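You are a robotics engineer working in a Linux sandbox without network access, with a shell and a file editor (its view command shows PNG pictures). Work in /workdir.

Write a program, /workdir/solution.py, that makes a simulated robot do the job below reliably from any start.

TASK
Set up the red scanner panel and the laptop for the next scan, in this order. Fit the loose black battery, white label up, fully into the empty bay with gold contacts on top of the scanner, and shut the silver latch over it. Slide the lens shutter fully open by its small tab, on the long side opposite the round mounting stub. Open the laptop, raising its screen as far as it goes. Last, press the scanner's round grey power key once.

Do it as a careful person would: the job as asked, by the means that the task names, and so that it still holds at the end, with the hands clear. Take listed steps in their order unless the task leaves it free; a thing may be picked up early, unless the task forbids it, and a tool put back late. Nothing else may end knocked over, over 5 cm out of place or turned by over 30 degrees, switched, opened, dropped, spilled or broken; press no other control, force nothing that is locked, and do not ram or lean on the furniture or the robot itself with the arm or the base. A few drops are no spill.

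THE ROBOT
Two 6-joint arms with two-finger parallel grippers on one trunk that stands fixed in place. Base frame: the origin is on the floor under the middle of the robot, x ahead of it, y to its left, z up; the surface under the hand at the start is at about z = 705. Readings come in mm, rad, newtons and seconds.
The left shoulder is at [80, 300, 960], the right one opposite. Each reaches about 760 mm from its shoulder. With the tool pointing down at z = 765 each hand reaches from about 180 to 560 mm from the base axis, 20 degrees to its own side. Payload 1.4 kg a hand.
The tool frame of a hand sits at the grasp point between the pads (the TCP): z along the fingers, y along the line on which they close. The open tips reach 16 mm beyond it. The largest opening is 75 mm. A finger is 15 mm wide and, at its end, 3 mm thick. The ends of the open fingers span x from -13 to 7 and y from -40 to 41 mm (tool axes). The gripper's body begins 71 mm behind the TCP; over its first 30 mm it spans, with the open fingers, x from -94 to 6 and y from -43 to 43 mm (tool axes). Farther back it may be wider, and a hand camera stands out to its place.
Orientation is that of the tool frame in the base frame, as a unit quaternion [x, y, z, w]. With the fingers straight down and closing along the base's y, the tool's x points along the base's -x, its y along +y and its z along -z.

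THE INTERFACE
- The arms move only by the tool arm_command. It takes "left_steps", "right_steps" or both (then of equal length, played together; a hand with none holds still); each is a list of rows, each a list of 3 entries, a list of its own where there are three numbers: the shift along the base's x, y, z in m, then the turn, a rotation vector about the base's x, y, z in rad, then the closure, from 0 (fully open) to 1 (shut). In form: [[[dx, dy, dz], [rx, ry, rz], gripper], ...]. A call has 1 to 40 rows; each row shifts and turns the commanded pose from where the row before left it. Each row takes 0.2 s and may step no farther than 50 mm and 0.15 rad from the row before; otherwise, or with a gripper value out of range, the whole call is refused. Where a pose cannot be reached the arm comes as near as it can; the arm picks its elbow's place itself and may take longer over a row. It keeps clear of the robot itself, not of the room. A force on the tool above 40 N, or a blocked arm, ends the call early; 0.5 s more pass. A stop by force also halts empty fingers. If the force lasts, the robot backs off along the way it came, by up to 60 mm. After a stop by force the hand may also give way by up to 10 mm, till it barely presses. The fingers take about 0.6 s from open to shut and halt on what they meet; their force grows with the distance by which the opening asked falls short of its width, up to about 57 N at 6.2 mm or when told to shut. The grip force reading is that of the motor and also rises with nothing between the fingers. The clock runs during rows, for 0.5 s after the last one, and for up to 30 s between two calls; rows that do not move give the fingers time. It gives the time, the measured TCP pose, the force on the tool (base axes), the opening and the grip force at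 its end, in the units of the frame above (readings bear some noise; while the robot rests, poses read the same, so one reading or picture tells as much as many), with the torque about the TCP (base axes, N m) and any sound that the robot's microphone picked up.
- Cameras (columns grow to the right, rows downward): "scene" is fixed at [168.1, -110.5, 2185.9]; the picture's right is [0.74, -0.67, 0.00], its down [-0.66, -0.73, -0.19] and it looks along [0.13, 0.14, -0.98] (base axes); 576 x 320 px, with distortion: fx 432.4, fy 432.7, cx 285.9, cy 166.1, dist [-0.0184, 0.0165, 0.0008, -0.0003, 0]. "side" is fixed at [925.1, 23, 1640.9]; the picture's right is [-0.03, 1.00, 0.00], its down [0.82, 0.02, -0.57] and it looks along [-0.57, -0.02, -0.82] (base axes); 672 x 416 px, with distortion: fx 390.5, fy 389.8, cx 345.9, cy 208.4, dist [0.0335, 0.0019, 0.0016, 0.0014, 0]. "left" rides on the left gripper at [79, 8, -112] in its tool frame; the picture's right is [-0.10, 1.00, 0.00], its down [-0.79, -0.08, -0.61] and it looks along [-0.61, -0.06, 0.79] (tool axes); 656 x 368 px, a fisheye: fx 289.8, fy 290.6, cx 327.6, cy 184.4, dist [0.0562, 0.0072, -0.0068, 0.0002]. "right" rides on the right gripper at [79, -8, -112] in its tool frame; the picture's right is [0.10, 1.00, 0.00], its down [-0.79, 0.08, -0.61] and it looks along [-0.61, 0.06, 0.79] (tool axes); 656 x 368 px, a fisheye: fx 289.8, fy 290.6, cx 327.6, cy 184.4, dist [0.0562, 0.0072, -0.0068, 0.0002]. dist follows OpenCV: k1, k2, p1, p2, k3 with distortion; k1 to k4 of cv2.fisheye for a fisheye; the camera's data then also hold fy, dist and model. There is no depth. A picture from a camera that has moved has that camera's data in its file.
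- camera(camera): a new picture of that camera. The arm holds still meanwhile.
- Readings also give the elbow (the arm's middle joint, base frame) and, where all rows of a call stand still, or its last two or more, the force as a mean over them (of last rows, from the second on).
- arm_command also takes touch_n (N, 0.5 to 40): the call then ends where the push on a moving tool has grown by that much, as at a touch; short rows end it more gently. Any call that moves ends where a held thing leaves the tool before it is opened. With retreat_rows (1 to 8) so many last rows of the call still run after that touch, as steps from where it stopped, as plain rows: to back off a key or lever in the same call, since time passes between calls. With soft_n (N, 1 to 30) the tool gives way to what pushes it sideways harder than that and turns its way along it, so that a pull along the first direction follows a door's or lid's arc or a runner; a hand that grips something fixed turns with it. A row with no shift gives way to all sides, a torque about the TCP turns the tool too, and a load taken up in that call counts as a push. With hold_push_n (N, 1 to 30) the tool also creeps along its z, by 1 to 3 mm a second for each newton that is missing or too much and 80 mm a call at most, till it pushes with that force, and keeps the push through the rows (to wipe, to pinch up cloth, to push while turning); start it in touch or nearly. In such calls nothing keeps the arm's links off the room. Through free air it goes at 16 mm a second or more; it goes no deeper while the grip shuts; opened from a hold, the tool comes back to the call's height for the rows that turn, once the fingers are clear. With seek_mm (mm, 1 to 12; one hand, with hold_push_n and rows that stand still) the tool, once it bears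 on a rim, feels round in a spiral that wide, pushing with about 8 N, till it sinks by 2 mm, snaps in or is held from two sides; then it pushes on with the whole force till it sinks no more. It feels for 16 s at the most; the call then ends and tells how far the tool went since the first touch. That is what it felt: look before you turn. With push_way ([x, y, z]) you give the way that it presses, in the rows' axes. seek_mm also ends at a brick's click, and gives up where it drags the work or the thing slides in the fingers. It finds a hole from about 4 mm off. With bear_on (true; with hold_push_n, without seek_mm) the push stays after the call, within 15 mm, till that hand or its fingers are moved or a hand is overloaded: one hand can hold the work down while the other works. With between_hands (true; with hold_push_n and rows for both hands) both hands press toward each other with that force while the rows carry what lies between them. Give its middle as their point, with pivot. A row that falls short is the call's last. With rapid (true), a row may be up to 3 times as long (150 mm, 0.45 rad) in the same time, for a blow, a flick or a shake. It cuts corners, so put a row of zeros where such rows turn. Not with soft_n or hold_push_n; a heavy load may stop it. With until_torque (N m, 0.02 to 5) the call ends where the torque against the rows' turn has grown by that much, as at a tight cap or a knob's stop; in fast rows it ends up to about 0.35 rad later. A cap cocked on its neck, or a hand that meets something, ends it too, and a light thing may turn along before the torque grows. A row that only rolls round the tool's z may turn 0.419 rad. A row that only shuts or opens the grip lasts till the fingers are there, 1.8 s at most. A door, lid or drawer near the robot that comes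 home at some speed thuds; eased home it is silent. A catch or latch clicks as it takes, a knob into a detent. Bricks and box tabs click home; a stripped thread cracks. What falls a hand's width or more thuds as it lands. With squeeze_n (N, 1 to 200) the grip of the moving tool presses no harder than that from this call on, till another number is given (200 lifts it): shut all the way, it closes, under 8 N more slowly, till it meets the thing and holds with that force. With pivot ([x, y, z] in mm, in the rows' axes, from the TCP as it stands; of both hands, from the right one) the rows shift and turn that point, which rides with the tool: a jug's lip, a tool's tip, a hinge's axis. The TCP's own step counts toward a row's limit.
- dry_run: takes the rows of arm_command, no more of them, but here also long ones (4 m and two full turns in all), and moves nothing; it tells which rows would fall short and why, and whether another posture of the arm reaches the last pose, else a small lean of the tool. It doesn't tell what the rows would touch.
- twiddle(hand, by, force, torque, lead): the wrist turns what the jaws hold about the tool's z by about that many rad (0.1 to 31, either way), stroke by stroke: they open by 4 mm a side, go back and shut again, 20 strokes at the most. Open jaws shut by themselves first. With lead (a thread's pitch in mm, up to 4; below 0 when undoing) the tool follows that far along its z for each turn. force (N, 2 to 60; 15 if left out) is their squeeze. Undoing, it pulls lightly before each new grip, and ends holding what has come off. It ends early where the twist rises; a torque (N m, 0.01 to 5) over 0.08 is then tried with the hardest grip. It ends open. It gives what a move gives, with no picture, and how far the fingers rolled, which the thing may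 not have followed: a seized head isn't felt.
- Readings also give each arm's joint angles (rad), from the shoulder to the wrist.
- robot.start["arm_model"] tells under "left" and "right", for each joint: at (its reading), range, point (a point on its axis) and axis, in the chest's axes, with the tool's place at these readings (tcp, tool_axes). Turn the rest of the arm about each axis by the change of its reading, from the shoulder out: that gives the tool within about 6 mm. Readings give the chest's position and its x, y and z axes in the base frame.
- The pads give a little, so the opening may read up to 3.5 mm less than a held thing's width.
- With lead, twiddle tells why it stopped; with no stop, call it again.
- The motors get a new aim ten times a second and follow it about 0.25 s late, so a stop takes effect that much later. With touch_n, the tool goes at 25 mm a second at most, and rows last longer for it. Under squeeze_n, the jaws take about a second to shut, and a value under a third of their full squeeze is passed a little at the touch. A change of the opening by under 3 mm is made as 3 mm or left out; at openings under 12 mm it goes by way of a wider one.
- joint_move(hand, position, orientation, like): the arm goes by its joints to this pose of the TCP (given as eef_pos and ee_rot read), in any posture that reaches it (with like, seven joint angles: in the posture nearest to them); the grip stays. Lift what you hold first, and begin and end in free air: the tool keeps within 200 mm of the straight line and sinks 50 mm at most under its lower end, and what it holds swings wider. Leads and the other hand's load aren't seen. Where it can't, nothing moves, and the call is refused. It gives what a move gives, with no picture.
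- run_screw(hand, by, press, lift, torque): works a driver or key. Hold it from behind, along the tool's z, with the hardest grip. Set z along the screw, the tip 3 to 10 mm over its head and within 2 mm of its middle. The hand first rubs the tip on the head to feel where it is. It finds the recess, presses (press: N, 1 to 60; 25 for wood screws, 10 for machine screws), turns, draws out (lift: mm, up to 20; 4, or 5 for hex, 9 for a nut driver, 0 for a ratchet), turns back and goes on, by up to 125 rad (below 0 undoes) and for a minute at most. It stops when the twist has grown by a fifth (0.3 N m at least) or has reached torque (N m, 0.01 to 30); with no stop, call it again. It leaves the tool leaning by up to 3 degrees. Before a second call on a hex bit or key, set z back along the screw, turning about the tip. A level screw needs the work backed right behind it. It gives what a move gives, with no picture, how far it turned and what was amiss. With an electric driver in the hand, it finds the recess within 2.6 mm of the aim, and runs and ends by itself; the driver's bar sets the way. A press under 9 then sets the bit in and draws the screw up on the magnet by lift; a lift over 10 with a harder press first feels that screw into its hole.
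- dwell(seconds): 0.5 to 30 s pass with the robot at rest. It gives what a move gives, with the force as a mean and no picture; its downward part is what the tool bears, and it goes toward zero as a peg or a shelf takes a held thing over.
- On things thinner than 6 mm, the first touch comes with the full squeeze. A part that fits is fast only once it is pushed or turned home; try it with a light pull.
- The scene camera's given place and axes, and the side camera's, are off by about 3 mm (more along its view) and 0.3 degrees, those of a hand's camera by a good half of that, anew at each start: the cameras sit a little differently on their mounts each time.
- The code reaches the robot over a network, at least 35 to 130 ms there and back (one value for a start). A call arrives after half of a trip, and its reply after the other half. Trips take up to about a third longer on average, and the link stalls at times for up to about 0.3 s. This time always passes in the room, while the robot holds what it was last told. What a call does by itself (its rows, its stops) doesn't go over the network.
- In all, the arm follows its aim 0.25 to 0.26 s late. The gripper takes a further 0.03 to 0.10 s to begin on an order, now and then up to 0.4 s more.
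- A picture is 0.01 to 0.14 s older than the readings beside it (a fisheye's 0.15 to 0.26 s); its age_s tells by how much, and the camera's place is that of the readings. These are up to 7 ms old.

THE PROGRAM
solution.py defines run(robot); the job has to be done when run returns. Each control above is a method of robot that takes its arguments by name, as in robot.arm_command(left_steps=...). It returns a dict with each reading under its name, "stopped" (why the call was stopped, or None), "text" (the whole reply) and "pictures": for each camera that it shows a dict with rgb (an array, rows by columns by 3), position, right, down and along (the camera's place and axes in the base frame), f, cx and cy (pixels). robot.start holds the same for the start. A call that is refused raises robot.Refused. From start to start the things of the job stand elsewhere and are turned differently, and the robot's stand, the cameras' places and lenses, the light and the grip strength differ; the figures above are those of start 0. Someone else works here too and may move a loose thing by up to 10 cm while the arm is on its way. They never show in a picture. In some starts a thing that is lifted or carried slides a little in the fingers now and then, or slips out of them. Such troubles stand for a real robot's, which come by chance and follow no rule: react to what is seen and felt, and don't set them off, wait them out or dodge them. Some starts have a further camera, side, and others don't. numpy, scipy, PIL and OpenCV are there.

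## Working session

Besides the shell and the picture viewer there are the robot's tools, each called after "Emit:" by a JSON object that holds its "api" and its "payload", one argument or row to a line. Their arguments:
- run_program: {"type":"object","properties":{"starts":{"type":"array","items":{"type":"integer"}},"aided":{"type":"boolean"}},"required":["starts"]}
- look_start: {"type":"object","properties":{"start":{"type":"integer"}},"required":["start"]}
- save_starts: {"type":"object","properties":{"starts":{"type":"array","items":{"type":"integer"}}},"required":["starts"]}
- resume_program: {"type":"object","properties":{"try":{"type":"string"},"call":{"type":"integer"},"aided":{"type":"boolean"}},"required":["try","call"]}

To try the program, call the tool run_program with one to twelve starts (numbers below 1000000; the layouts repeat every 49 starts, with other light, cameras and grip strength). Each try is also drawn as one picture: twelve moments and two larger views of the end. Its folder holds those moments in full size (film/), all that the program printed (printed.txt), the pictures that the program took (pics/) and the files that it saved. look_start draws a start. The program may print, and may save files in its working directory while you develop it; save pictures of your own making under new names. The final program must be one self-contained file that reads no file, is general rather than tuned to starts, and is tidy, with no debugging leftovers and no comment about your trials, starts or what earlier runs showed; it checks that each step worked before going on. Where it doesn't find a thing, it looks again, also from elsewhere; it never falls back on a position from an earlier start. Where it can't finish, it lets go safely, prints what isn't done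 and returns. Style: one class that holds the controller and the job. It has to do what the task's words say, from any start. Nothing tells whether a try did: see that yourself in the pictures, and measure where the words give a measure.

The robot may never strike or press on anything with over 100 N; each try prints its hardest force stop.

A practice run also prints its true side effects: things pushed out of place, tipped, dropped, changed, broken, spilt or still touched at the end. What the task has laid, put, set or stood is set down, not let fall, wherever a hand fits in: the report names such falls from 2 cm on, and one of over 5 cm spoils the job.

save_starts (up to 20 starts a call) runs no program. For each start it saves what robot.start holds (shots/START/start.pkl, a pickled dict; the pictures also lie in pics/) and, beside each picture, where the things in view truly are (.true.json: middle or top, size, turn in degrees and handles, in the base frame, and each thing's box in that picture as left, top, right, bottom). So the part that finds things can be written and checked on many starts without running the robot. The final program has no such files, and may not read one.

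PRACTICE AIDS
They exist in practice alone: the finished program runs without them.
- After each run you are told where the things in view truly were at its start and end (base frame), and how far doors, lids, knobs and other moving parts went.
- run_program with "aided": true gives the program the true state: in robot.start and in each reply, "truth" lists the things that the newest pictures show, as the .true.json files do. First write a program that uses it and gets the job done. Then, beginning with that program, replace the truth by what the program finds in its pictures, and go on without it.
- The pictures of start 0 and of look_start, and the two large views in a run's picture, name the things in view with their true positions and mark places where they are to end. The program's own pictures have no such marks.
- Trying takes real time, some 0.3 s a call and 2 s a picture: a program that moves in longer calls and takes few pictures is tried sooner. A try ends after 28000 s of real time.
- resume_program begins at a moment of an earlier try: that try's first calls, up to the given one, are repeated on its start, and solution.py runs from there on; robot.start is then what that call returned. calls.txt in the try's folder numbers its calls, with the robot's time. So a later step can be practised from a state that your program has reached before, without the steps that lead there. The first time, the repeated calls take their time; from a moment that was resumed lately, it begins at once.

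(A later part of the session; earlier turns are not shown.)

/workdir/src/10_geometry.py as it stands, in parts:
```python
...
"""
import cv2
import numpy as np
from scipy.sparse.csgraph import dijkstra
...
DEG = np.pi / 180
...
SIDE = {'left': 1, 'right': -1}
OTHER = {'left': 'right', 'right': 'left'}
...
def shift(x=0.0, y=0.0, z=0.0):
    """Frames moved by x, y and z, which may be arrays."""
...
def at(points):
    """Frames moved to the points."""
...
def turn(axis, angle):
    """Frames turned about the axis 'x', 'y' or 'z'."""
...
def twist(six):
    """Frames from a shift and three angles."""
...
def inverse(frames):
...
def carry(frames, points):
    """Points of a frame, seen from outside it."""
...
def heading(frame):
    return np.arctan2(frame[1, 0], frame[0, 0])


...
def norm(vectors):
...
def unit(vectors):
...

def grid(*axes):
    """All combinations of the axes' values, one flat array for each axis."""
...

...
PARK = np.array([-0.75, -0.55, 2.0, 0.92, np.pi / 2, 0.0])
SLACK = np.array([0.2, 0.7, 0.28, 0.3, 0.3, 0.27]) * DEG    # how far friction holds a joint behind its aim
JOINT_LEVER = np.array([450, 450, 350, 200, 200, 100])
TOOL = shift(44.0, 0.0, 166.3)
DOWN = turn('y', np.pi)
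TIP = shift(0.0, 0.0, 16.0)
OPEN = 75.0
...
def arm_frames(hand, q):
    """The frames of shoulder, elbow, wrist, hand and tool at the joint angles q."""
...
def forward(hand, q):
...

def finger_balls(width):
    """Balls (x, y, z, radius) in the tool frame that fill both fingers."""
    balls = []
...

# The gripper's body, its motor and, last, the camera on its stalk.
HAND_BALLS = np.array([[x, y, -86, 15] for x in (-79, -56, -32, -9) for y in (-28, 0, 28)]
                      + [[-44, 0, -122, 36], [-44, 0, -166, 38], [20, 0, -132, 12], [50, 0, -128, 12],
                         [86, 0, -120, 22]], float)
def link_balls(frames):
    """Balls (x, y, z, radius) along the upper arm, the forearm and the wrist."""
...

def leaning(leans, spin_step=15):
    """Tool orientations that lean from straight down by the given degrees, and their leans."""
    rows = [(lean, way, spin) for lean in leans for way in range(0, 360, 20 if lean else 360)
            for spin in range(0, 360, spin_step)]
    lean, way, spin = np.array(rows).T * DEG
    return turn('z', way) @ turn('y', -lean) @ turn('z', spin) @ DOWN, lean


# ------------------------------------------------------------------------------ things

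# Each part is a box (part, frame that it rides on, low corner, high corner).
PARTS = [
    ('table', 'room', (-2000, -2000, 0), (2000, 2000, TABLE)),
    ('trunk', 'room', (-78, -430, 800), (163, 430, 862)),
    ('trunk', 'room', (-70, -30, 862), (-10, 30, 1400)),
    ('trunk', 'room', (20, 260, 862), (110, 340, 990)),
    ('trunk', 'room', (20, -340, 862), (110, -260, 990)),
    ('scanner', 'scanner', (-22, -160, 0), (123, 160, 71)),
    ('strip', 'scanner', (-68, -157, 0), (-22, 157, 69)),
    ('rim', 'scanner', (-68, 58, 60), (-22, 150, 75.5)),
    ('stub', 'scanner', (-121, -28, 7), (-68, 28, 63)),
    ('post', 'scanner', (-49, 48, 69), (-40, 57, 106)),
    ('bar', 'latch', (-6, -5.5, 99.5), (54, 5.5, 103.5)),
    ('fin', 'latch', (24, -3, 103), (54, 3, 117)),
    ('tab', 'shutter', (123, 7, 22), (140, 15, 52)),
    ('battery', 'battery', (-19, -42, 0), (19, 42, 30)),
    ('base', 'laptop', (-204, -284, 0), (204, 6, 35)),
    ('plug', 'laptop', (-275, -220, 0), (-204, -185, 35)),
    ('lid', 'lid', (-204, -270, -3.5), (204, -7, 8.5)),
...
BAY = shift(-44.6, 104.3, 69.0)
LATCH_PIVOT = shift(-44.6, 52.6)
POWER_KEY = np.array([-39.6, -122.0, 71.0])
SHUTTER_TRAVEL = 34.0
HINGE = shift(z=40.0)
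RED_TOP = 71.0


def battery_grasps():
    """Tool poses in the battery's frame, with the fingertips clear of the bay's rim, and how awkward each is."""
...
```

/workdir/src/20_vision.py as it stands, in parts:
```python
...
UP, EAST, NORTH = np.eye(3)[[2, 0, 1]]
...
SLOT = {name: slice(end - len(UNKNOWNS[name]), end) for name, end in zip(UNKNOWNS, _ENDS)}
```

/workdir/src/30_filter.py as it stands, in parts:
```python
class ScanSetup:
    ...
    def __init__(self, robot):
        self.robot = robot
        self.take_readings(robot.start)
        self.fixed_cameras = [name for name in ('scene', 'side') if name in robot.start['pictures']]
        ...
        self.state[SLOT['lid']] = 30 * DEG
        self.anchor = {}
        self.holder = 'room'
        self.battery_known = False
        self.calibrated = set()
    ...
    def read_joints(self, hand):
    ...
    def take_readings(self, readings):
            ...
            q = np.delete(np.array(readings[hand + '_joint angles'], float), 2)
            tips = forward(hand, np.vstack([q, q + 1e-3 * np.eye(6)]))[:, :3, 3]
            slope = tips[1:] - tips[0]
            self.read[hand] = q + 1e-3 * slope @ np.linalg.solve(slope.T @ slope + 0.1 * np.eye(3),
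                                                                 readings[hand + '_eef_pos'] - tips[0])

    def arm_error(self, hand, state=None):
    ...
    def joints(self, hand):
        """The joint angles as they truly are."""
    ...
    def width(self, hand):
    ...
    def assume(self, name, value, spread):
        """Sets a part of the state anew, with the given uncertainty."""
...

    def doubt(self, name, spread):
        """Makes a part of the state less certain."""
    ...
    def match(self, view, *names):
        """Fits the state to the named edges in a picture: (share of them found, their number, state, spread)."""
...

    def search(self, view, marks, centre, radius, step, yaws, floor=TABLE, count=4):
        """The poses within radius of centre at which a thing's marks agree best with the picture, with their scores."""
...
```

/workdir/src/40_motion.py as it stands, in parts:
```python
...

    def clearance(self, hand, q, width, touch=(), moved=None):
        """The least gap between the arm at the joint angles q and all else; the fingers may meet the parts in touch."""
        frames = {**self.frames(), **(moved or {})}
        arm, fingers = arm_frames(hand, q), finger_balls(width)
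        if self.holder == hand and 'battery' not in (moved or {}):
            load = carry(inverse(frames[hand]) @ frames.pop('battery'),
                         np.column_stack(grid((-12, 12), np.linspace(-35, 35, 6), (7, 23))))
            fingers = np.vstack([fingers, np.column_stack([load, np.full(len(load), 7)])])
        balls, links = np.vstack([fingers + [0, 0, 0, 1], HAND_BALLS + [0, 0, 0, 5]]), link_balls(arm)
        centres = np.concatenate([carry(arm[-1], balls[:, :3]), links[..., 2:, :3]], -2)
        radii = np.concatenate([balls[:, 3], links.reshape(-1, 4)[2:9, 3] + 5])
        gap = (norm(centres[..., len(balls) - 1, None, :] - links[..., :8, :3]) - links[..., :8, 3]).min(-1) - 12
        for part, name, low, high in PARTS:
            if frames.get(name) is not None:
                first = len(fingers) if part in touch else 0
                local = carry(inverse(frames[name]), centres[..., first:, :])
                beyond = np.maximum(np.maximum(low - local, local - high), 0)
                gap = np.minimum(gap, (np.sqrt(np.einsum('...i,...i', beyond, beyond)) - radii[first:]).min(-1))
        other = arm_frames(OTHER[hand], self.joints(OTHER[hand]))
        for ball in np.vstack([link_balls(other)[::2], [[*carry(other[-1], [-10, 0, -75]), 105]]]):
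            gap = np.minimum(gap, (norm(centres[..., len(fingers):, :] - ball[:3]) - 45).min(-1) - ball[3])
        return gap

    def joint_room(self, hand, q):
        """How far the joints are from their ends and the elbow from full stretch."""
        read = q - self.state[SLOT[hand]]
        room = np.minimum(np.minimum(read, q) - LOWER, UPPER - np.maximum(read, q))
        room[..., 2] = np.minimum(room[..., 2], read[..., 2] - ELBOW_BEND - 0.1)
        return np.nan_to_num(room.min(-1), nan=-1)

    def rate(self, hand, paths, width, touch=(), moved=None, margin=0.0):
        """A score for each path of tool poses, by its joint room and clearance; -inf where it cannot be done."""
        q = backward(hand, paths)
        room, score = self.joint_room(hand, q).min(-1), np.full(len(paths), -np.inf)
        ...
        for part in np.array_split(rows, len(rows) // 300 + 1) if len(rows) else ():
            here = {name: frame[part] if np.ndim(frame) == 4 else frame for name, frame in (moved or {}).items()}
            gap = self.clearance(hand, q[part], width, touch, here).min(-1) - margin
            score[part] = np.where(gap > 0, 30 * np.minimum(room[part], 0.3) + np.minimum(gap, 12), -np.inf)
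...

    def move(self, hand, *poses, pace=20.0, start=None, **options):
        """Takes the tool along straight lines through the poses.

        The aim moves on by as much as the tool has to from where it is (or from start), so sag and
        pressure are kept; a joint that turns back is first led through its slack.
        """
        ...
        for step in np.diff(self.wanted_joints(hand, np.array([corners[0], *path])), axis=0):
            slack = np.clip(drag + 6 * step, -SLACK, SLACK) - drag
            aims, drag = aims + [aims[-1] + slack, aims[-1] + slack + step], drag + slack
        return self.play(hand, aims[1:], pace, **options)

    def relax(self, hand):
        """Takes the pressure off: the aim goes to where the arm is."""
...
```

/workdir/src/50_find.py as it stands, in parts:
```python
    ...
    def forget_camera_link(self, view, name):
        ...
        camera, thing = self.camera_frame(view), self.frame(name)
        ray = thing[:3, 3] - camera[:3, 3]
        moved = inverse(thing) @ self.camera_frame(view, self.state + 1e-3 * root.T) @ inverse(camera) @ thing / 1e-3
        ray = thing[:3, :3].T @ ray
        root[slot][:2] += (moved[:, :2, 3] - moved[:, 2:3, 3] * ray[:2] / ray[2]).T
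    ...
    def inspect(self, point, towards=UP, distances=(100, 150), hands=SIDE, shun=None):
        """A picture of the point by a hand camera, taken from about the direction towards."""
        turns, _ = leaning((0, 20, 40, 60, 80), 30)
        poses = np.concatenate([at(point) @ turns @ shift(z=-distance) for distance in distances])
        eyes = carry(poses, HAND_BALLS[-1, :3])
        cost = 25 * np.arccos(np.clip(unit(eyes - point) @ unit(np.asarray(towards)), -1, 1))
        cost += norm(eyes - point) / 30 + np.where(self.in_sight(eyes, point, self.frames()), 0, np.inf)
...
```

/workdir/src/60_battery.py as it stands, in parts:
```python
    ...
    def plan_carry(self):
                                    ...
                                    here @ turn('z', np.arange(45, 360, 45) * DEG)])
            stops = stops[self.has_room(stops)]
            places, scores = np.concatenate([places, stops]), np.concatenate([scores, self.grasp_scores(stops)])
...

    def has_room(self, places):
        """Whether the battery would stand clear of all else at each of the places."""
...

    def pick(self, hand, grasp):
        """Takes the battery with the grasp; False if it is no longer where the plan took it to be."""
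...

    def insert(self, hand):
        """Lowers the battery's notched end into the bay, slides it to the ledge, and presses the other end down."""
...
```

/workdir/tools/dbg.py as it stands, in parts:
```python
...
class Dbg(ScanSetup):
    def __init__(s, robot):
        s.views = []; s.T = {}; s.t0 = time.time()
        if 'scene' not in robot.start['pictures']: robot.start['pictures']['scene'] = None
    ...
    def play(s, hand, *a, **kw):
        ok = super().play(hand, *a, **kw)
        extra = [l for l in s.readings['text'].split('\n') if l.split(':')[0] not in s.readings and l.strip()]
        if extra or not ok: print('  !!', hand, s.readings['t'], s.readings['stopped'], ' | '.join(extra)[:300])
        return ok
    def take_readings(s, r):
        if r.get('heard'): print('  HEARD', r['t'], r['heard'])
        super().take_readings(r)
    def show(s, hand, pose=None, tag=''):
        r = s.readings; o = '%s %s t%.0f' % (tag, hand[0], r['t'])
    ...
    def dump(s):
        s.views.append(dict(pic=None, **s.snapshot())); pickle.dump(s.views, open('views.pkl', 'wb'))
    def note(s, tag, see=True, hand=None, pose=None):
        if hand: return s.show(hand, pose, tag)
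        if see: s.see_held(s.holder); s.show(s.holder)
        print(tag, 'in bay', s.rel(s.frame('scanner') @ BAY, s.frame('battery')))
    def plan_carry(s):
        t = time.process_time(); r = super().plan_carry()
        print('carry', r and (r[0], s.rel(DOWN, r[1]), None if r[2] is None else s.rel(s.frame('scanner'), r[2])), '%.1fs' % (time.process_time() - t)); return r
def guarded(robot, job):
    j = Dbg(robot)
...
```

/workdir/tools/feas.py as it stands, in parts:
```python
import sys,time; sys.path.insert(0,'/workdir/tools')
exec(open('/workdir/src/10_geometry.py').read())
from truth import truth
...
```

View /tmp/m.png

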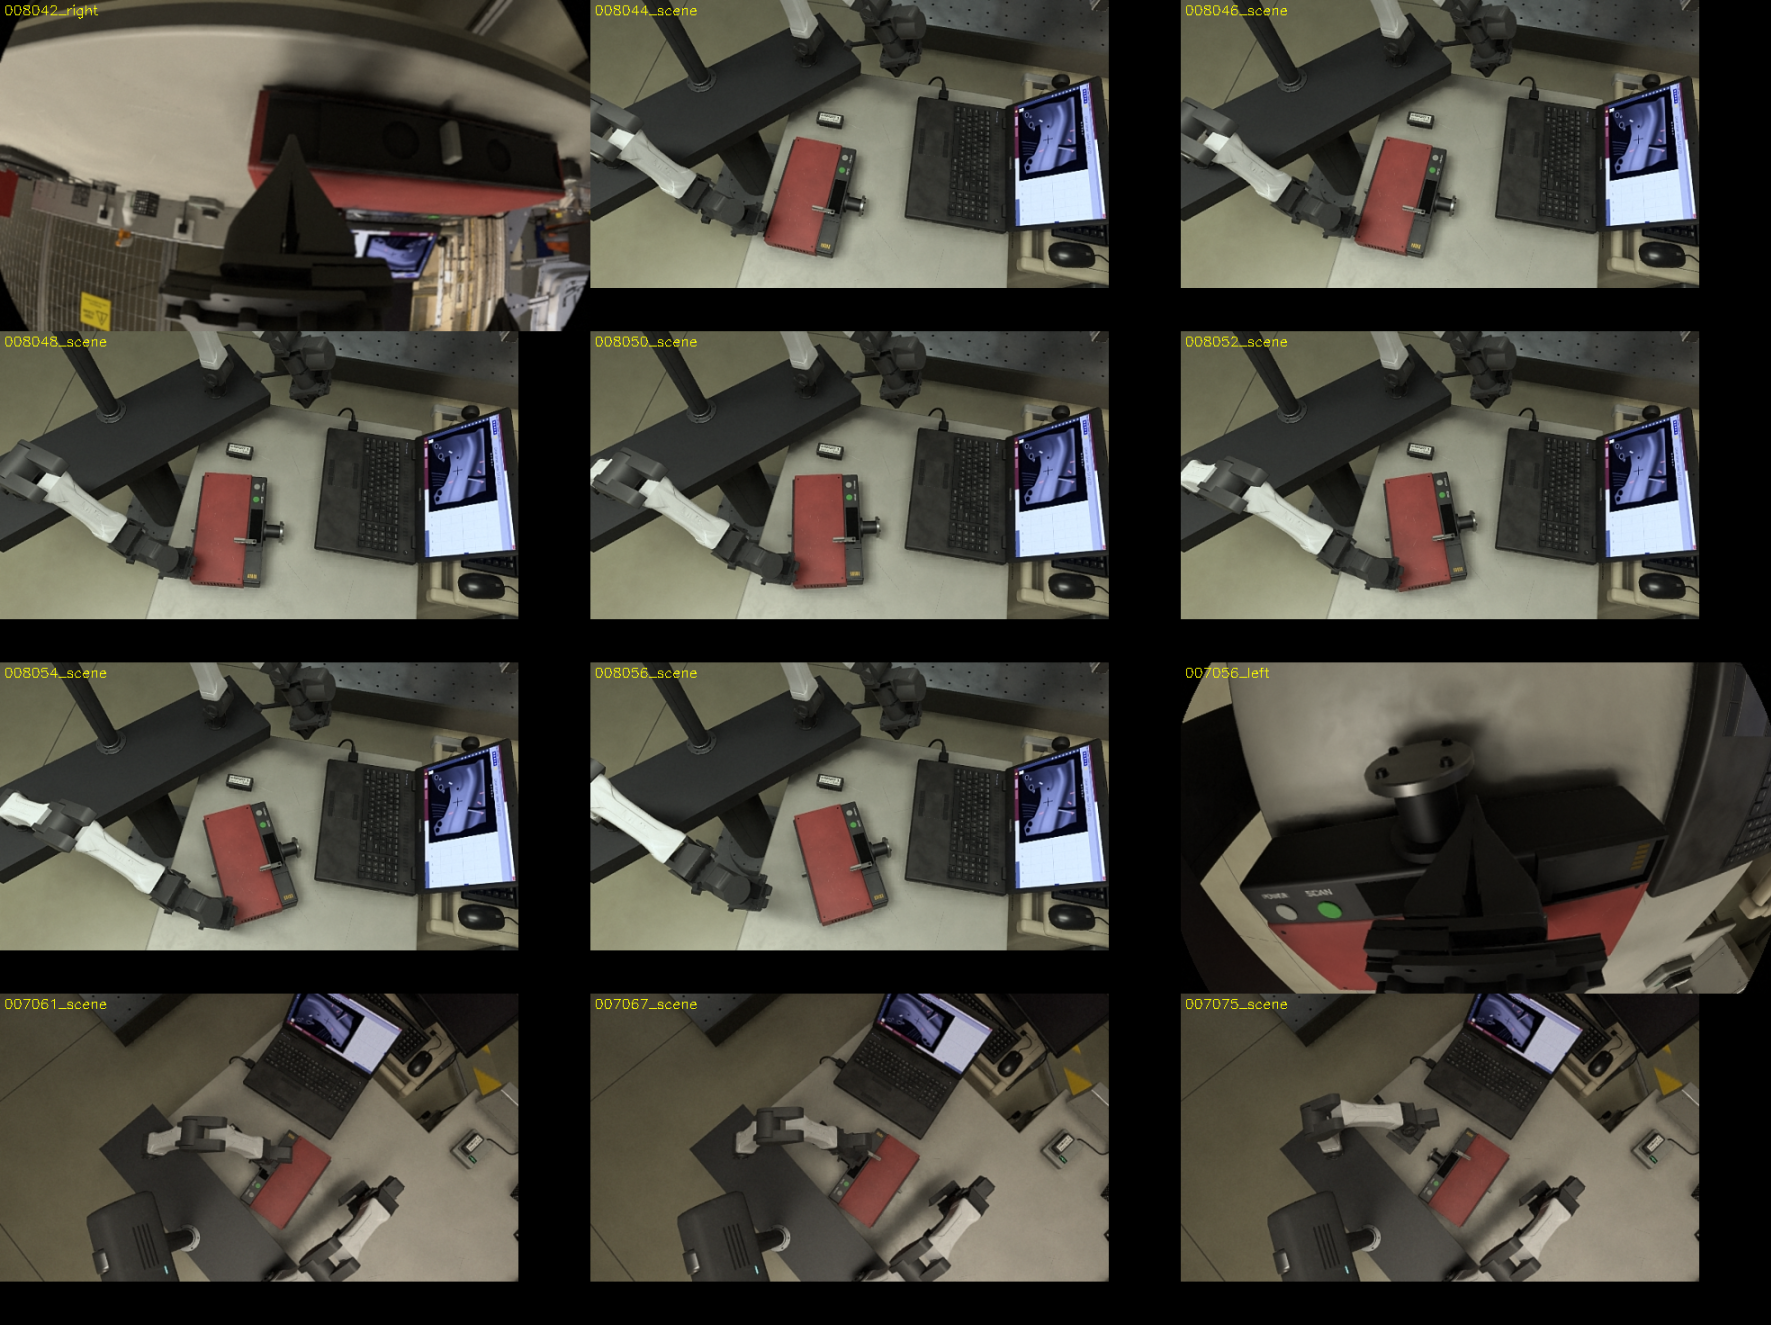

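```bash
cd /workdir; python3 - <<'E'
def sub(f,a,b,n=1):
    s=open(f).read(); assert a in s,(f,a); open(f,'w').write(s.replace(a,b) if n==0 else s.replace(a,b,n))
def between(f,a,b,new):
    s=open(f).read(); i=s.index(a); k=s.index(b,i) if b else len(s); open(f,'w').write(s[:i]+new+s[k:])
g='src/10_geometry.py'
sub(g,"JOINT_LEVER =","STIFFNESS = np.array([65, 65, 65, 13, 13, 13]) * 1000.0       # N mm per rad\nJOINT_LEVER =")
sub(g,"import cv2\n","from contextlib import contextmanager\n\nimport cv2\n")
sub(g,'''def finger_balls(width):
    """Balls (x, y, z, radius) in the tool frame that fill both fingers."""''','''def tip_slopes(hand, q):
    """How far the fingertips move for each joint's turn, in mm per rad."""
    tips = carry(forward(hand, np.vstack([q, q + 1e-4 * np.eye(6)])), TIP[:3, 3])
    return (tips[1:] - tips[0]) / 1e-4


def finger_balls(width):
    """Balls (x, y, z, radius) in the tool frame that fill both fingers, those of the tips first."""''')
sub(g,"# The gripper's body,","TIP_BALLS = finger_balls(0)[:18]\n# The gripper's body,")
sub(g,'''def leaning(leans, spin_step=15):
    """Tool orientations that lean from straight down by the given degrees, and their leans."""
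    rows = [(lean, way, spin) for lean in leans for way in range(0, 360, 20 if lean else 360)
            for spin in range(0, 360, spin_step)]
    lean, way, spin = np.array(rows).T * DEG
    return turn('z', way) @ turn('y', -lean) @ turn('z', spin) @ DOWN, lean
''','''def leaning(leans, spin_step=15):
    """Tool orientations that lean from straight down by the given degrees."""
    rows = [(lean, way, spin) for lean in leans for way in range(0, 360, 20 if lean else 360)
            for spin in range(0, 360, spin_step)]
    lean, way, spin = np.array(rows).T * DEG
    return turn('z', way) @ turn('y', -lean) @ turn('z', spin) @ DOWN


def angle_between(a, b):
    return np.arccos(np.clip((unit(a) * unit(b)).sum(-1), -1, 1))


def tip_lead(turns, ways):
    """How far the shut fingers reach beyond the middle of their tips, by orientation and way."""
    return (carry(turns, TIP_BALLS[:, :3] - TIP[:3, 3]) @ np.transpose(ways) + TIP_BALLS[:, 3:]).max(-2)


def touching(points, ways, turns):
    """Poses of the shut hand, by orientation and point, whose tips bear on each point in its way."""
    return at(points - tip_lead(turns, ways)[..., None] * ways) @ turns[:, None] @ inverse(TIP)


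def pinching(frame, pitches, depth):
    """Tool poses that close along the frame's y from above, with the tips depth below its origin."""
    flip, pitch = grid((0, np.pi), np.array(pitches) * DEG)
    height = 16 * np.cos(pitch) + np.where(pitch > 0, 6.5, -5) * np.sin(pitch) - depth
    return frame @ shift(z=height) @ turn('z', flip) @ turn('y', -pitch) @ DOWN
''')
between(g,"def battery_grasps():",None,'''LID_STOP = 130 * DEG
RIDERS = {'scanner': ('scanner', 'latch', 'shutter'), 'laptop': ('laptop', 'lid'), 'battery': ('battery',)}
# The middle of a thing's friction on the table, and how widely that friction is spread.
FOOTING = {'scanner': (shift(25, 0), 105), 'laptop': (shift(0, -130), 145)}


def battery_grasps():
    """Tool poses in the battery's frame, with the fingertips clear of the bay's rim, and how awkward each is."""
    poses = np.concatenate([pinching(shift(0, along, 30) @ turn('z', np.pi / 2), range(-30, 61, 10), 18)
                            for along in (-20, -10, 0, 10, 20)])
    pitch = np.arcsin(-poses[:, 2, 0])
    return poses, 8 * np.abs(pitch + 10 * DEG) + 25 * np.maximum(pitch - 25 * DEG, 0) + 0.25 * np.abs(poses[:, 1, 3])


GRASPS, GRASP_COST = battery_grasps()


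def slid(name, point, direction, steps):
    """A thing's poses, 10 mm apart and seen from the first, as a force at the point slides it over the table."""
    centre, radius = FOOTING[name]
    way, lever = turn('z', direction)[:3, 0], point - centre[:3, 3]
    half = turn('z', 5 * np.cross(lever, way)[2] / radius ** 2)
    step = centre @ half @ at(10 * way) @ half @ inverse(centre)
    return np.array([np.linalg.matrix_power(step, k) for k in range(steps + 1)])


def displacement(name, start, ends):
    """How far a thing is out of place, as a share of 50 mm and of 30 degrees."""
    change = inverse(start @ FOOTING[name][0]) @ ends @ FOOTING[name][0]
    return np.hypot(norm(change[..., :2, 3]) / 50, heading(change) / (30 * DEG))
''')
sub(g,"np.arctan2(frame[1, 0], frame[0, 0])","np.arctan2(frame[..., 1, 0], frame[..., 0, 0])")
sub(g,"RED_TOP = 71.0\n\n\n","RED_TOP = 71.0\n")

f='src/30_filter.py'
sub(f,"""            tips = forward(hand, np.vstack([q, q + 1e-3 * np.eye(6)]))[:, :3, 3]
            slope = tips[1:] - tips[0]
            self.read[hand] = q + 1e-3 * slope @ np.linalg.solve(slope.T @ slope + 0.1 * np.eye(3),
                                                                 readings[hand + '_eef_pos'] - tips[0])
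""","""            slopes, error = tip_slopes(hand, q), readings[hand + '_eef_pos'] - forward(hand, q)[:3, 3]
            self.read[hand] = q + slopes @ np.linalg.solve(slopes.T @ slopes + 300 ** 2 * np.eye(3), error)
        self.heard += str(readings.get('heard') or '')
""")
sub(f,"        self.take_readings(robot.start)","        self.heard = ''\n        self.take_readings(robot.start)")
sub(f,"        self.anchor = {}\n","        self.anchor = {}\n        self.home = {}\n")
sub(f,'''    def doubt(self''','''    @contextmanager
    def supposing(self, name, pose):
        """Takes a thing to be at the pose for the time of a plan."""
        anchor = self.anchor[name]
        self.anchor[name] = pose @ inverse(twist(self.state[SLOT[name]]))
        yield
        self.anchor[name] = anchor

    def riders(self, name):
        """The frames that move with a thing."""
        return RIDERS[name] + ('battery',) * (self.holder == name)

    def doubt(self''')
sub(f,'''    def search(self''','''    def scan(self, view, name, values, spread, *edges):
        """Tries the values for a moving part and keeps the one whose edges fit best; False if none fits."""
        before, fits = (self.state.copy(), self.spread.copy()), []
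        for value in values:
            self.assume(name, value, spread)
            fits.append(self.match(view, *edges))
            self.state, self.spread = before[0].copy(), before[1].copy()
        share, count, state, spread = max(fits, key=lambda fit: fit[0] * fit[1])
        if share > 0.55 and count >= 12:
            self.state, self.spread = state, spread
        return share > 0.55 and count >= 12

    def search(self''')

f='src/40_motion.py'
between(f,"    def clearance(","    def joint_room",'''    def clearance(self, hand, q, width, touch=(), moved=None):
        """The least gap between the arm at the joint angles q and all else; its tips may meet the parts in touch."""
        frames = {**self.frames(), **(moved or {})}
        arm, fingers, tips = arm_frames(hand, q), finger_balls(width), len(TIP_BALLS)
        if self.holder == hand and 'battery' not in (moved or {}):
            load = carry(inverse(frames[hand]) @ frames.pop('battery'),
                         np.column_stack(grid((-12, 12), np.linspace(-35, 35, 6), (7, 23))))
            fingers, tips = np.vstack([np.column_stack([load, np.full(len(load), 7)]), fingers]), tips + len(load)
        balls, links = np.vstack([fingers + [0, 0, 0, 1], HAND_BALLS + [0, 0, 0, 5]]), link_balls(arm)
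        centres = np.concatenate([carry(arm[-1], balls[:, :3]), links[..., 2:, :3]], -2)
        radii = np.concatenate([balls[:, 3], links.reshape(-1, 4)[2:9, 3] + 5])
        gap = (norm(centres[..., len(balls) - 1, None, :] - links[..., :8, :3]) - links[..., :8, 3]).min(-1) - 12
        for part, name, low, high in PARTS:
            if name in frames:
                first = tips if part in touch else 0
                distance = box_distance(carry(inverse(frames[name]), centres[..., first:, :]), low, high)
                gap = np.minimum(gap, (distance - radii[first:]).min(-1))
        other = arm_frames(OTHER[hand], PARK if moved is not None else self.joints(OTHER[hand]))
        for ball in np.vstack([link_balls(other)[::2], [[*carry(other[-1], [-10, 0, -75]), 105]]]):
            gap = np.minimum(gap, (norm(centres[..., len(fingers):, :] - ball[:3]) - 45).min(-1) - ball[3])
        return gap

    def room_around(self, name, places):
        """The least gap between a thing, at each of the places, and all other things."""
        frames, riders = self.frames(), self.riders(name)
        rims = [carry(inverse(frames[name]) @ frames[frame], box_rim(low, high))
                for _, frame, low, high in PARTS if frame in riders]
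        points = carry(places, np.vstack(rims))
        return np.min([box_distance(carry(inverse(frames[frame]), points), low, high).min(-1)
                       for part, frame, low, high in PARTS
                       if frame in frames and frame not in riders and part != 'table'], 0)

''')
sub(f,"""            here = {name: frame[part] if np.ndim(frame) == 4 else frame for name, frame in (moved or {}).items()}
            gap = self.clearance(hand, q[part], width, touch, here).min(-1) - margin""","""            gap = self.clearance(hand, q[part], width, touch, moved or {}).min(-1) - margin""")
sub(f,'''"""A score for each path of tool poses, by its joint room and clearance; -inf where it cannot be done."""''','''"""A score for each path of tool poses, the other arm parked, by joint room and clearance; -inf if it fails."""''')
sub(f,"def move(self, hand, *poses, pace=20.0, start=None, **options):","def move(self, hand, *poses, pace=20.0, start=None, ahead=0.0, **options):")
sub(f,"""        The aim moves on by as much as the tool has to from where it is (or from start), so sag and
        pressure are kept; a joint that turns back is first led through its slack.""","""        The aim moves on by as much as the tool has to from where it is (or from start), and by the joint
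        angles ahead, so sag and pressure are kept; a joint that turns back is first led through its slack.""")
sub(f,"slack = np.clip(drag + 6 * step","slack = np.clip(drag + 3 * step")
sub(f,"aims[-1] + slack + step], drag + slack","aims[-1] + slack + step + ahead / len(path)], drag + slack")
sub(f,'''    def relax(self''','''    def give(self, hand, force):
        """By how much the joints give under a force at the fingertips."""
        return tip_slopes(hand, self.joints(hand)) @ force / STIFFNESS

    def push(self, hand, poses, ways, limit, pace=8.0):
        """Takes the tool through the poses against a load in the given ways; False if it needs over limit newtons.

        The load is learnt from how far the tool falls behind, and the aim runs ahead by what the joints give under it.
        """
        start, force, ahead = self.tool(hand), 0.0, np.zeros(6)
        for k in [*range(len(poses))] + [-1] * 3:
            give = self.give(hand, ways[k])
            if not self.move(hand, poses[k], pace=pace, start=start, ahead=force * give - ahead):
                return False
            start, ahead = poses[k], force * give
            behind = ((poses[k] - self.tool(hand)) @ TIP)[:3, 3] @ ways[k]
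            force = max(force + behind / (give ** 2 @ STIFFNESS), 0)
            self.note('push %.1f N %.1f mm' % (force, behind), False, hand, poses[k])
            if force > limit or k < 0 and behind < 1.5:
                break
        return force <= limit and behind < 4

    def relax(self''')
v='src/20_vision.py'
sub(g,"def grid(*axes):",'''def box_distance(points, low, high):
    beyond = np.maximum(np.maximum(low - points, points - high), 0)
    return np.sqrt(np.einsum('...i,...i', beyond, beyond))


def box_rim(low, high):
    """Points round the upper rim of a box."""
    share = np.linspace(0, 1, int(max(np.subtract(high, low)) / 25) + 3)
    x, y = np.concatenate([grid(share, (0, 1)), grid((0, 1), share)], 1)
    return low + np.column_stack([x, y, np.full(len(x), 0.95)]) * np.subtract(high, low)


def grid(*axes):''')

f='src/50_find.py'
sub(f,"turns, _ = leaning(","turns = leaning(")
sub(f,"25 * np.arccos(np.clip(unit(eyes - point) @ unit(np.asarray(towards)), -1, 1))","25 * angle_between(eyes - point, towards)")
sub(f,"        ray = thing[:3, 3] - camera[:3, 3]\n","")
sub(f,"ray = thing[:3, :3].T @ ray","ray = carry(inverse(thing), camera[:3, 3])")

f='src/60_battery.py'
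between(f,"    def has_room(","    def pick(","")
sub(f,"stops[self.has_room(stops)]","stops[self.room_around('battery', stops) > 14]")
between(f,"    def insert(",None,'''    def in_bay(self):
        """How far the battery is from its seat: sideways, upward and by its tilt."""
        seat = inverse(self.frame('scanner') @ BAY) @ self.frame('battery')
        return norm(seat[:2, 3]), seat[2, 3], angle_between(seat[:3, 2], UP)

    def is_seated(self):
        return np.less(self.in_bay(), (3, 2.5, 3 * DEG)).all()

    def insert(self, hand):
        """Dips a corner of the held battery into the bay, slides it to the walls, levels it and presses it home."""
        def tool(side, inward, height, tilted):
            corner = np.array([19 * side, -31, 0])
            tilt = turn('x', 4 * DEG * tilted) @ turn('y', 7 * DEG * side * tilted)
            pose = at(corner + [-side * inward, inward, height]) @ tilt @ at(-corner)
            return self.holding_at(hand, self.frame('scanner') @ BAY @ pose)

        self.travel(hand, shift(z=45) @ tool(1, 5, 0, 0))
        self.see_held(hand)
        paths = np.array([[tool(side, 4, 12, 1), tool(side, 0, 5, 1)] for side in (1, -1)])
        side = (1, -1)[self.rate(hand, paths, self.width(hand), ('rim', 'strip', 'post', 'bar')).argmax()]
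        for _ in range(4):
            self.settle(hand, tool(side, 4, 15, 1), 2, 2)
            self.see_held(hand)
            self.settle(hand, tool(side, 4, 11, 1), 1.5, 3)
            self.note('hover', False)
            self.heard, sag = '', self.aim[hand] - self.read_joints(hand)
            self.move(hand, tool(side, 4, 3, 1), pace=6)
            self.note('down', False)
            self.move(hand, tool(side, -8, 2, 1), tool(side, -6, -2, 0), tool(side, 0, -8, 0), pace=6)
            self.note('in', False)
            for force in (8, 8):
                if 'snap' not in self.heard and self.in_bay()[1] < 5:
                    self.play(hand, [self.aim[hand] + self.give(hand, -force * UP)], 8)
            self.relax(hand)
            self.see_held(hand)
            self.note('end', False)
            if 'snap' in self.heard or self.is_seated():
                self.let_go(hand)
                return
            self.play(hand, [self.read_joints(hand) + sag], 10, still=0)
            self.move(hand, shift(z=12) @ self.tool(hand), pace=8)
        raise RuntimeError('the battery does not go into the bay')

    def fit_battery(self):
        for _ in range(8):
            if not self.battery_known:
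                self.find_battery()
            self.bring_within_reach('scanner', self.plan_carry)
            hand, grasp, goal = self.plan_carry()
            if not self.pick(hand, grasp):
                continue
            if goal is not None:
                self.set_down(hand, goal)
                continue
            self.insert(hand)
            self.correct(self.look(hand), 'scanner', 'battery')
            self.note('left', False)
            if self.is_seated():
                self.place('battery', self.frame('scanner') @ BAY, [0.5] * 3 + [0.005] * 3, 'scanner')
                return True
        return False
''')
E
cat > src/70_controls.py <<'E'

    # --------------------------------------------------------- latch, shutter and key

    def plan_slide(self, points, ways, touch, moved):
        """The hand and its poses, in the scanner's frame, that come down beside a part and push it along the points.

        Each point gives the tips' lowest height. The first pose hovers, the second stands short of the first point.
        """
        scanner = self.frame('scanner')
        turns = turn('z', -heading(scanner)) @ leaning((0, 8, 16, 30, 45, 60))
        poses = shift(z=tip_lead(turns, [-UP])) @ touching(points, ways, turns)
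        start = at(-12 * ways[0]) @ poses[:, :1]
        paths = np.concatenate([shift(z=45) @ start, start, poses], 1)
        moved = {name: scanner @ frames[[0, 0, *range(len(points))]] for name, frames in moved.items()}
        cost = 12 * angle_between(turns[:, :3, 2], -UP) + 0.25 * tip_lead(turns, ways).max(1)
        hand, index = self.best_path(scanner @ paths, cost, 0, touch=touch, moved=moved)
        return hand and (hand, paths[index], ways)

    def slide(self, hand, path, ways):
        """Comes down beside a part of the scanner, pushes it along the path, and draws back."""
        self.calibrate(hand)
        self.travel(hand, self.frame('scanner') @ path[0], 0)
        for height in (22, 0):
            self.see_scanner(self.look(hand))
            self.settle(hand, self.frame('scanner') @ shift(z=height) @ path[1], 2, 3)
        scanner = self.frame('scanner')
        arrived = self.push(hand, scanner @ path[2:], ways @ scanner[:3, :3].T, 10)
        self.relax(hand)
        back = at(-8 * scanner[:3, :3] @ ways[-1]) @ self.tool(hand)
        self.move(hand, back, shift(z=45) @ back, pace=12)
        return arrived

    def plan_latch(self):
        bars = LATCH_PIVOT @ turn('z', np.linspace(self.value('latch'), 95 * DEG, 6))
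        return self.plan_slide(carry(bars, [42, -3, 106]), bars[:, :3, 1], ('bar', 'fin'), {'latch': bars})

    def shut_latch(self):
        self.bring_within_reach('scanner', self.plan_latch)
        hand, path, ways = self.plan_latch()
        arrived = self.slide(hand, path, ways)
        self.assume('latch', np.pi / 2, 0.05)
        self.look(hand)
        view = self.inspect(carry(self.frame('latch'), [30, 0, 105]), distances=(60, 100))
        self.correct(view, 'scanner', 'battery')
        return arrived

    def plan_shutter(self):
        tabs = shift(y=np.linspace(self.value('shutter'), SHUTTER_TRAVEL + 3, 3))
        plans = (self.plan_slide(carry(tabs, point), tabs[:, :3, 1], ('tab',), {'shutter': tabs})
                 for point in ([133, 7, 36], [135, 7, 43]))
        return next(filter(None, plans), None)

    def open_shutter(self):
        self.bring_within_reach('scanner', self.plan_shutter)
        hand, path, ways = self.plan_shutter()
        arrived = self.slide(hand, path, ways)
        self.assume('shutter', SHUTTER_TRAVEL, 2)
        self.look(hand)
        view = self.inspect(carry(self.frame('shutter'), [135, 11, 40]), self.frame('scanner')[:3, :3] @ [1, 0, 1], (60, 100))
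        self.correct(view, 'scanner')
        return arrived

    def plan_key(self):
        """The hand and its pose, in the scanner's frame, with the shut tips on the power key."""
        scanner = self.frame('scanner')
        turns = turn('z', -heading(scanner)) @ leaning((0, 8, 16, 30, 45, 60))
        poses = touching(POWER_KEY, -UP[None], turns)
        paths = scanner @ shift(z=np.array([45, 3])) @ poses
        hand, index = self.best_path(paths, 15 * angle_between(turns[:, :3, 2], -UP), 0, touch=('strip', 'scanner'))
        return hand and (hand, poses[index, 0])

    def press_power_key(self):
        self.bring_within_reach('scanner', self.plan_key)
        hand, pose = self.plan_key()
        self.calibrate(hand)
        self.travel(hand, self.frame('scanner') @ shift(z=45) @ pose, 0)
        for height in (22, 12, 6):
            self.see_scanner(self.look(hand))
            self.settle(hand, self.frame('scanner') @ shift(z=height) @ pose, 1.5, 3)
        pose = self.frame('scanner') @ pose
        self.note('key', False, hand, pose)
        self.move(hand, shift(z=-4) @ pose, pace=5)
        self.note('key', False, hand, pose)
        self.play(hand, [self.aim[hand] + self.give(hand, -10 * UP)], 8)
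        self.note('key', False, hand, pose)
        self.relax(hand)
        self.move(hand, shift(z=45) @ self.tool(hand), pace=15)
        self.look(hand)
        return True
E
cat > src/75_laptop.py <<'E'

    # ------------------------------------------------------------------------- laptop

    def see_laptop(self):
        """Measures the laptop's place and its lid's angle with a hand camera and the fixed ones."""
        lid = self.frame('lid')
        way = -lid[:3, 2] - self.frame('laptop')[:3, 1]
        view = self.inspect(carry(lid, [0, -130, -25]), way + [0, 0, max(0.3 - way[2], 0)], (220, 300, 380))
        seen = False
        for view in [*map(self.look, self.fixed_cameras), view]:
            seen = self.correct(view, 'laptop', 'screen', share=0.5)
        return seen

    def lid_strokes(self, angles):
        """Ways to push the lid through the angles: poses in the laptop's frame, and scores by hand and angle."""
        laptop, lids = self.frame('laptop'), HINGE @ turn('x', -angles)
        turns = turn('z', -heading(laptop)) @ leaning((50, 65, 80, 95), 90)
        turns = turns[turns[:, 1, 2] > 0.35]
        spots = np.column_stack(grid(np.linspace(-180, 180, 7), (-230, -175, -130, -100), [-3.5]))
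        poses = np.concatenate([touching(carry(lids, spot), lids[:, :3, 2], turns) for spot in spots])
        slant = angle_between(poses[..., :3, 2], lids[:, :3, 2])
        cost = 6 * slant + np.repeat(-1200 / spots[:, 1], len(turns))[:, None]
        scores = np.full((len(SIDE),) + cost.shape, -np.inf)
        for side, hand in enumerate(SIDE):
            rows = np.arange(len(poses))
            for k in range(len(angles)):
                rows = rows[slant[rows, k] < 72 * DEG]
                backs = at(np.outer((0, -25) if k == 0 else [0], lids[k, :3, 2]))
                scores[side, rows, k] = self.rate(hand, laptop @ backs @ poses[rows, k, None], 0, ('lid',),
                                                  {'lid': laptop @ lids[k]}, 2) - cost[rows, k]
                rows = rows[np.isfinite(scores[side, rows, k])]
        return poses, np.minimum.accumulate(scores, -1)

    def lid_within_reach(self):
        """Whether both the next and the last stretch of the lid's way can be pushed."""
        now, end = self.value('lid'), LID_STOP + 4 * DEG
        return all(np.isfinite(self.lid_strokes(np.linspace(*stretch, 2))[1][..., -1].max())
                   for stretch in ((end, max(now, 105 * DEG)), (now, min(now + 35 * DEG, end))))

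    def raise_lid(self):
        """Pushes the lid from inside as far as one stroke can."""
        end = LID_STOP + 4 * DEG
        angles = np.linspace(self.value('lid'), end, int(abs(end - self.value('lid')) / (10 * DEG)) + 2)
        poses, scores = self.lid_strokes(angles)
        scores += 25 * angles + 8 * (angles == end) + [[[3 * self.is_out(hand)]] for hand in SIDE]
        scores[..., 0] = -np.inf
        if not np.isfinite(scores.max()):
            raise RuntimeError('the lid is out of reach')
        side, index, last = np.unravel_index(scores.argmax(), scores.shape)
        hand, path, angles = list(SIDE)[side], poses[index, :last + 1], angles[:last + 1]
        self.note('stroke %s %s %s' % (hand, np.round(angles[[0, -1]] / DEG), self.rel(HINGE @ turn('x', -angles[0]), path[0] @ TIP)), None)
        self.calibrate(hand)
        ways = (self.frame('laptop') @ turn('x', -angles))[:, :3, 2]
        self.travel(hand, at(-25 * ways[0]) @ self.frame('laptop') @ path[0], 0)
        self.correct(self.look(hand), 'laptop', 'screen')
        path = self.frame('laptop') @ path
        self.settle(hand, at(-15 * ways[0]) @ path[0], 4, 2)
        self.push(hand, path, ways, 16, 15)
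        tip = carry(inverse(self.frame('laptop') @ HINGE) @ self.tool(hand), TIP[:3, 3])
        self.assume('lid', np.arctan2(tip[2], -tip[1]) + 2 * DEG, 3 * DEG)
        self.note('lid by tip %.1f' % (self.value('lid') / DEG), None)
        self.relax(hand)
        self.move(hand, at(-30 * self.frame('lid')[:3, 2]) @ self.tool(hand))
        self.doubt('laptop', [3, 3, 0, 0, 0, 0.02])

    def open_laptop(self):
        for _ in range(6):
            self.see_laptop()
            self.note('lid %.1f laptop %s' % (self.value('lid') / DEG, self.rel(np.eye(4), self.frame('laptop') @ shift(-30.3, -137.65))), None)
            if self.value('lid') > LID_STOP - 4 * DEG:
                return True
            self.bring_within_reach('laptop', self.lid_within_reach)
            self.raise_lid()
        return False
E
cat > src/80_drag.py <<'E'

    # ------------------------------------------------- sliding the scanner or the laptop

    def holds(self, name):
        """Where a hand can pull or push a thing, in its frame: (point, directions, tool poses, opening, parts)."""
        holds = []
        if name == 'scanner':
            walls = [((123, y, 45), 180) for y in (-145, -70, 85, 145)] + [((-68, y, 40), 0) for y in (-135, 135)]
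            walls += [((x, 160 * end, 40), -90 * end) for x in (0, 100) for end in (-1, 1)]
            stub, bar = shift(-112, 0, 35), LATCH_PIVOT @ turn('z', self.value('latch')) @ shift(36, 0, 101)
            holds.append((stub[:3, 3], range(0, 360, 30), pinching(stub, range(-60, 61, 15), 14), OPEN, ('stub',)))
            if self.value('latch') < 15 * DEG:
                holds.append((bar[:3, 3], (-5, -25, -45), pinching(bar, range(-60, 61, 10), 8), 40, ('bar', 'fin')))
        else:
            walls = [((x, -284, 20), 90) for x in range(-170, 171, 85)] + [((-204, -260, 20), 0)]
            walls += [((204, y, 20), 180) for y in (-255, -140, -30)]
            swivel, flip = grid(np.arange(-45, 46, 15) * DEG, (0, np.pi))
            for x in range(-160, 161, 80):
                edge = HINGE @ turn('x', -self.value('lid')) @ shift(x, -254, 2.5)
                poses = edge @ turn('z', swivel) @ turn('x', -np.pi / 2) @ turn('z', flip)
                holds.append((edge[:3, 3], range(-150, -29, 20), poses, 50, ()))
        for point, direction in walls:
            way = turn('z', direction * DEG)[None, :3, 0]
            turns = leaning((20, 45, 65), 45)
            poses = touching(np.array(point), way, turns[turns[:, :3, 2] @ way[0] > 0.25])[:, 0]
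            holds.append((np.array(point), direction + np.array([-15, 0, 15]), poses, 0, ('scanner', 'strip', 'base')))
        return holds

    def plan_drag(self, name, cost, works):
        """The cheapest stroke that a hand can make and at whose end the test works holds."""
        here, frames, strokes = self.frame(name), self.frames(), []
        for hold in self.holds(name):
            for direction in np.array(hold[1]) * DEG:
                path = slid(name, hold[0], direction, 26)
                gaps = self.room_around(name, here @ path)
                free = np.minimum.accumulate(gaps) > min(gaps[0], 15) - 2
                strokes += [(price, path[:k + 1], direction, hold) for k, price in enumerate(cost(here @ path))
                            if k >= 2 and k % 2 == 0 and free[k] and np.isfinite(price)]
        hopeless = set()
        for _, path, direction, (point, _, poses, opening, touch) in sorted(strokes, key=lambda stroke: stroke[0]):
            if (*point, direction) in hopeless:
                continue
            way, marks = turn('z', direction)[:3, 0], path[[0, 0, 0, len(path) // 2, -1]]
            hover = poses @ shift(z=-45) if opening else at(40 * UP - 20 * way) @ poses
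            paths = here @ marks @ np.stack([hover, poses if opening else at(-20 * way) @ poses] + [poses] * 3, 1)
            moved = {rider: here @ marks @ inverse(here) @ frames[rider] for rider in self.riders(name)}
            slant = angle_between(poses[:, :3, 2], way)
            hand, index = self.best_path(paths, -4 * np.abs(np.cos(slant)), opening, touch=touch, moved=moved, margin=2)
            if hand is None:
                hopeless.add((*point, direction))
            elif self.holds_at(name, here @ path[[-3, -1]], works):
                return hand, hover[index], poses[index], opening, path, way
        return None

    def holds_at(self, name, places, test):
        """Whether the test holds with the thing at each of the places."""
        for place in places:
            with self.supposing(name, place):
                passed = test()
            if not passed:
                return False
        return True

    def drag(self, name, hand, hover, pose, opening, path, way):
        """Takes hold of a thing, or sets the shut tips against it, and slides it along the path."""
        edges = ('scanner',) if name == 'scanner' else ('laptop', 'screen')
        self.note('drag %s %s hold %s way %s to %s' % (name, hand, self.rel(np.eye(4), pose), np.round(way, 2), self.rel(FOOTING[name][0], path[-1] @ FOOTING[name][0])), None)
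        self.calibrate(hand)
        self.travel(hand, self.frame(name) @ hover, opening)
        self.correct(self.look(hand), *edges)
        here = self.frame(name)
        self.home.setdefault(name, here)
        self.settle(hand, here @ hover, 3, 1)
        self.settle(hand, here @ at(-15 * way * (not opening)) @ pose, 2.5, 3)
        if opening:
            self.grip(hand, 0)
        if not opening or self.width(hand) > 3:
            start = self.tool(hand) if opening else here @ pose
            marks = here @ path[np.linspace(0, len(path) - 1, len(path) // 2 + 2).round().astype(int)]
            self.push(hand, marks @ inverse(here) @ start, marks[:, :3, :3] @ way, 32, 12)
            self.relax(hand)
            tools = here @ path @ inverse(here) @ start
            reached = norm(tools[:, :3, 3] - self.tool(hand)[:3, 3]).argmin()
            self.place(name, here @ path[reached], [12, 12, 1, 0, 0, 0.1])
        if opening:
            self.grip(hand, opening)
        back = self.tool(hand) @ inverse(pose) @ hover
        self.move(hand, back if opening else at(-20 * self.frame(name)[:3, :3] @ way) @ self.tool(hand), back)
        guess = self.frame(name)
        if name == 'scanner':
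            self.see_scanner(self.inspect(carry(self.frame(name), [20, 0, 75]), distances=(130, 170)))
        else:
            self.doubt('lid', 4 * DEG)
            self.see_laptop()
        C = FOOTING[name][0]
        self.note('dragged %s guess %s; from home %s' % (self.rel(here @ C, self.frame(name) @ C), self.rel(here @ C, guess @ C), self.rel(self.home[name] @ C, self.frame(name) @ C)), None)

    def bring_within_reach(self, name, plan):
        """Slides a thing, as little as is needed, till the plan for the next step can be made."""
        for _ in range(3):
            if plan():
                return
            home = self.home.get(name, self.frame(name))
            stroke = self.plan_drag(name, lambda ends: displacement(name, home, ends), plan)
            if stroke is None:
                break
            self.drag(name, *stroke)
        if not plan():
            raise RuntimeError(f'the {name} is out of reach')

    def put_back(self, name, works=lambda: True):
        """Slides a thing back toward where it stood, as far as the test works still holds; True once it is near."""
        for _ in range(6):
            now = displacement(name, self.home[name], self.frame(name)) if name in self.home else 0

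            def cost(ends):
                left = displacement(name, self.home[name], ends)
                return np.where(left < now - 0.15, left, np.inf)

            stroke = now > 0.5 and self.plan_drag(name, cost, works)
            if not stroke:
                break
            self.drag(name, *stroke)
        return now < 0.85
E
python3 - <<'E'
s=open('/workdir/tools/dbg.py').read()
s=s.replace("        if hand: return s.show(hand, pose, tag)\n","        if see is None: return print(tag, 't%.0f' % s.readings['t'])\n        if hand: return s.show(hand, pose, tag)\n")
s=s.replace("        super().take_readings(r)\n","        super().take_readings(r)\n")
s=s.replace("s.views = []; s.T = {};","s.views = []; s.T = [];")
s=s.replace("        ok = super().play(hand, *a, **kw)\n","        ok = super().play(hand, *a, **kw)\n        s.T.append((hand, s.readings['t'], s.aim[hand].copy(), s.read[hand].copy(), s.readings[hand + '_ft_force'], s.readings[hand + '_ft_torque'], s.width(hand)))\n")
s=s.replace("pickle.dump(s.views, open('views.pkl', 'wb'))","pickle.dump(s.views, open('views.pkl', 'wb')); pickle.dump(s.T, open('calls.pkl', 'wb'))")
s=s.replace("""    def plan_carry(s):
        t = time.process_time(); r = super().plan_carry()
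        print('carry', r and (r[0], s.rel(DOWN, r[1]), None if r[2] is None else s.rel(s.frame('scanner'), r[2])), '%.1fs' % (time.process_time() - t)); return r
""","""    def pick(s, hand, grasp):
        print('pick', hand, 'pitch %.0f' % (np.arcsin(-grasp[2, 0]) / DEG), grasp[:3, 3].round(0), 'battery at', s.rel(np.eye(4), s.frame('battery'))); return super().pick(hand, grasp)
    def set_down(s, hand, pose):
        print('set down at', s.rel(s.frame('scanner'), pose)); return super().set_down(hand, pose)
    def plan_drag(s, *a):
        t = time.process_time(); r = super().plan_drag(*a); print('plan_drag %.1fs' % (time.process_time() - t)); return r
""")
open('/workdir/tools/dbg.py','w').write(s)
E
tools/build.sh
cat > tools/plans.py <<'E'
"""offline: which plans exist per layout, and which drag would be chosen"""
from off import *
def job(s):
    j=shot(s); F=true_frames(s)
    for n in F: j.place(n,F[n],[1]*6)
    for h in SIDE: j.read[h]=PARK.copy()
    return j
def rel(a,b):
    D=inverse(a)@b; return np.round([*D[:2,3],heading(D)/DEG])
def need(j,name,plan,tag):
    t=time.time()
    if plan(): return ''
    home=j.home.setdefault(name,j.frame(name)); C=FOOTING[name][0]
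    st=j.plan_drag(name,lambda e:displacement(name,home,e),plan)
    if st is None: return ' %s:NONE(%.0fs)'%(tag,time.time()-t)
    j.place(name,j.frame(name)@st[4][-1],[1]*6)
    return ' %s:%s%s w%s %s(%.0fs)'%(tag,st[0][0],st[2][:3,3].round(),round(np.arctan2(st[5][1],st[5][0])/DEG),rel(home@C,j.frame(name)@C),time.time()-t)
def back(j,name):
    o=''
    for _ in range(6):
        if name not in j.home: break
        now=displacement(name,j.home[name],j.frame(name))
        if now<0.5: break
        st=j.plan_drag(name,lambda e:np.where(displacement(name,j.home[name],e)<now-0.15,displacement(name,j.home[name],e),np.inf),lambda:True)
        if st is None: o+=' STUCK%.1f'%now; break
        j.place(name,j.frame(name)@st[4][-1],[1]*6); o+=' back:%s%s->%.1f'%(st[0][0],st[2][:3,3].round(),displacement(name,j.home[name],j.frame(name)))
    return o
if __name__=='__main__':
  for s in map(int,sys.argv[1:]):
    j=job(s); o='%2d'%s
    o+=need(j,'scanner',j.plan_carry,'bay')
    j.place('battery',j.frame('scanner')@BAY,[1]*6,'scanner')
    o+=need(j,'scanner',j.plan_latch,'latch'); j.assume('latch',np.pi/2,0.1)
    o+=need(j,'scanner',j.plan_shutter,'tab'); j.assume('shutter',34,0.1)
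    o+=back(j,'scanner')
    o+=need(j,'laptop',j.lid_within_reach,'lid'); j.assume('lid',LID_STOP,0.1)
    o+=back(j,'laptop')
    o+=need(j,'scanner',j.plan_key,'key')
    print(o,flush=True)
E
cd tools; (OMP_NUM_THREADS=1 timeout 500 python3 plans.py 0 3 14 17 27 > /tmp/p1 2>&1 &  OMP_NUM_THREADS=1 timeout 500 python3 plans.py 4 8 10 47 32 > /tmp/p2 2>&1; wait); cat /tmp/p1 /tmp/p2
```

```text
 0 lid:l[ -80. -219.  169.] w-90 [  7. -59.  13.](6s) back:l[ -87. -298.   31.]->0.0
 3
14
17 bay:r[103. 176.  47.] w-75 [  2. -40. -24.](27s) back:l[139. 140.  52.]->0.7 STUCK0.7
27 tab:r[-112.    0.   37.] w180 [-240.    0.   -0.](11s) back:r[ -81. -135.   51.]->4.0 back:r[-83. 130.  47.]->1.6 back:r[ -83. -130.   47.]->0.3
 4 lid:l[   0. -219.  169.] w-90 [  0. -40.   0.](3s) back:r[   2. -299.   31.]->0.0
 8
10 lid:NONE(6s)
47 bay:r[107. 174.  47.] w-75 [-12. -77. -47.](27s) back:r[138. 150.  52.]->1.3 STUCK1.3 key:l[ 111. -174.   47.] w75 [-34.  29.  34.](0s)
32
```

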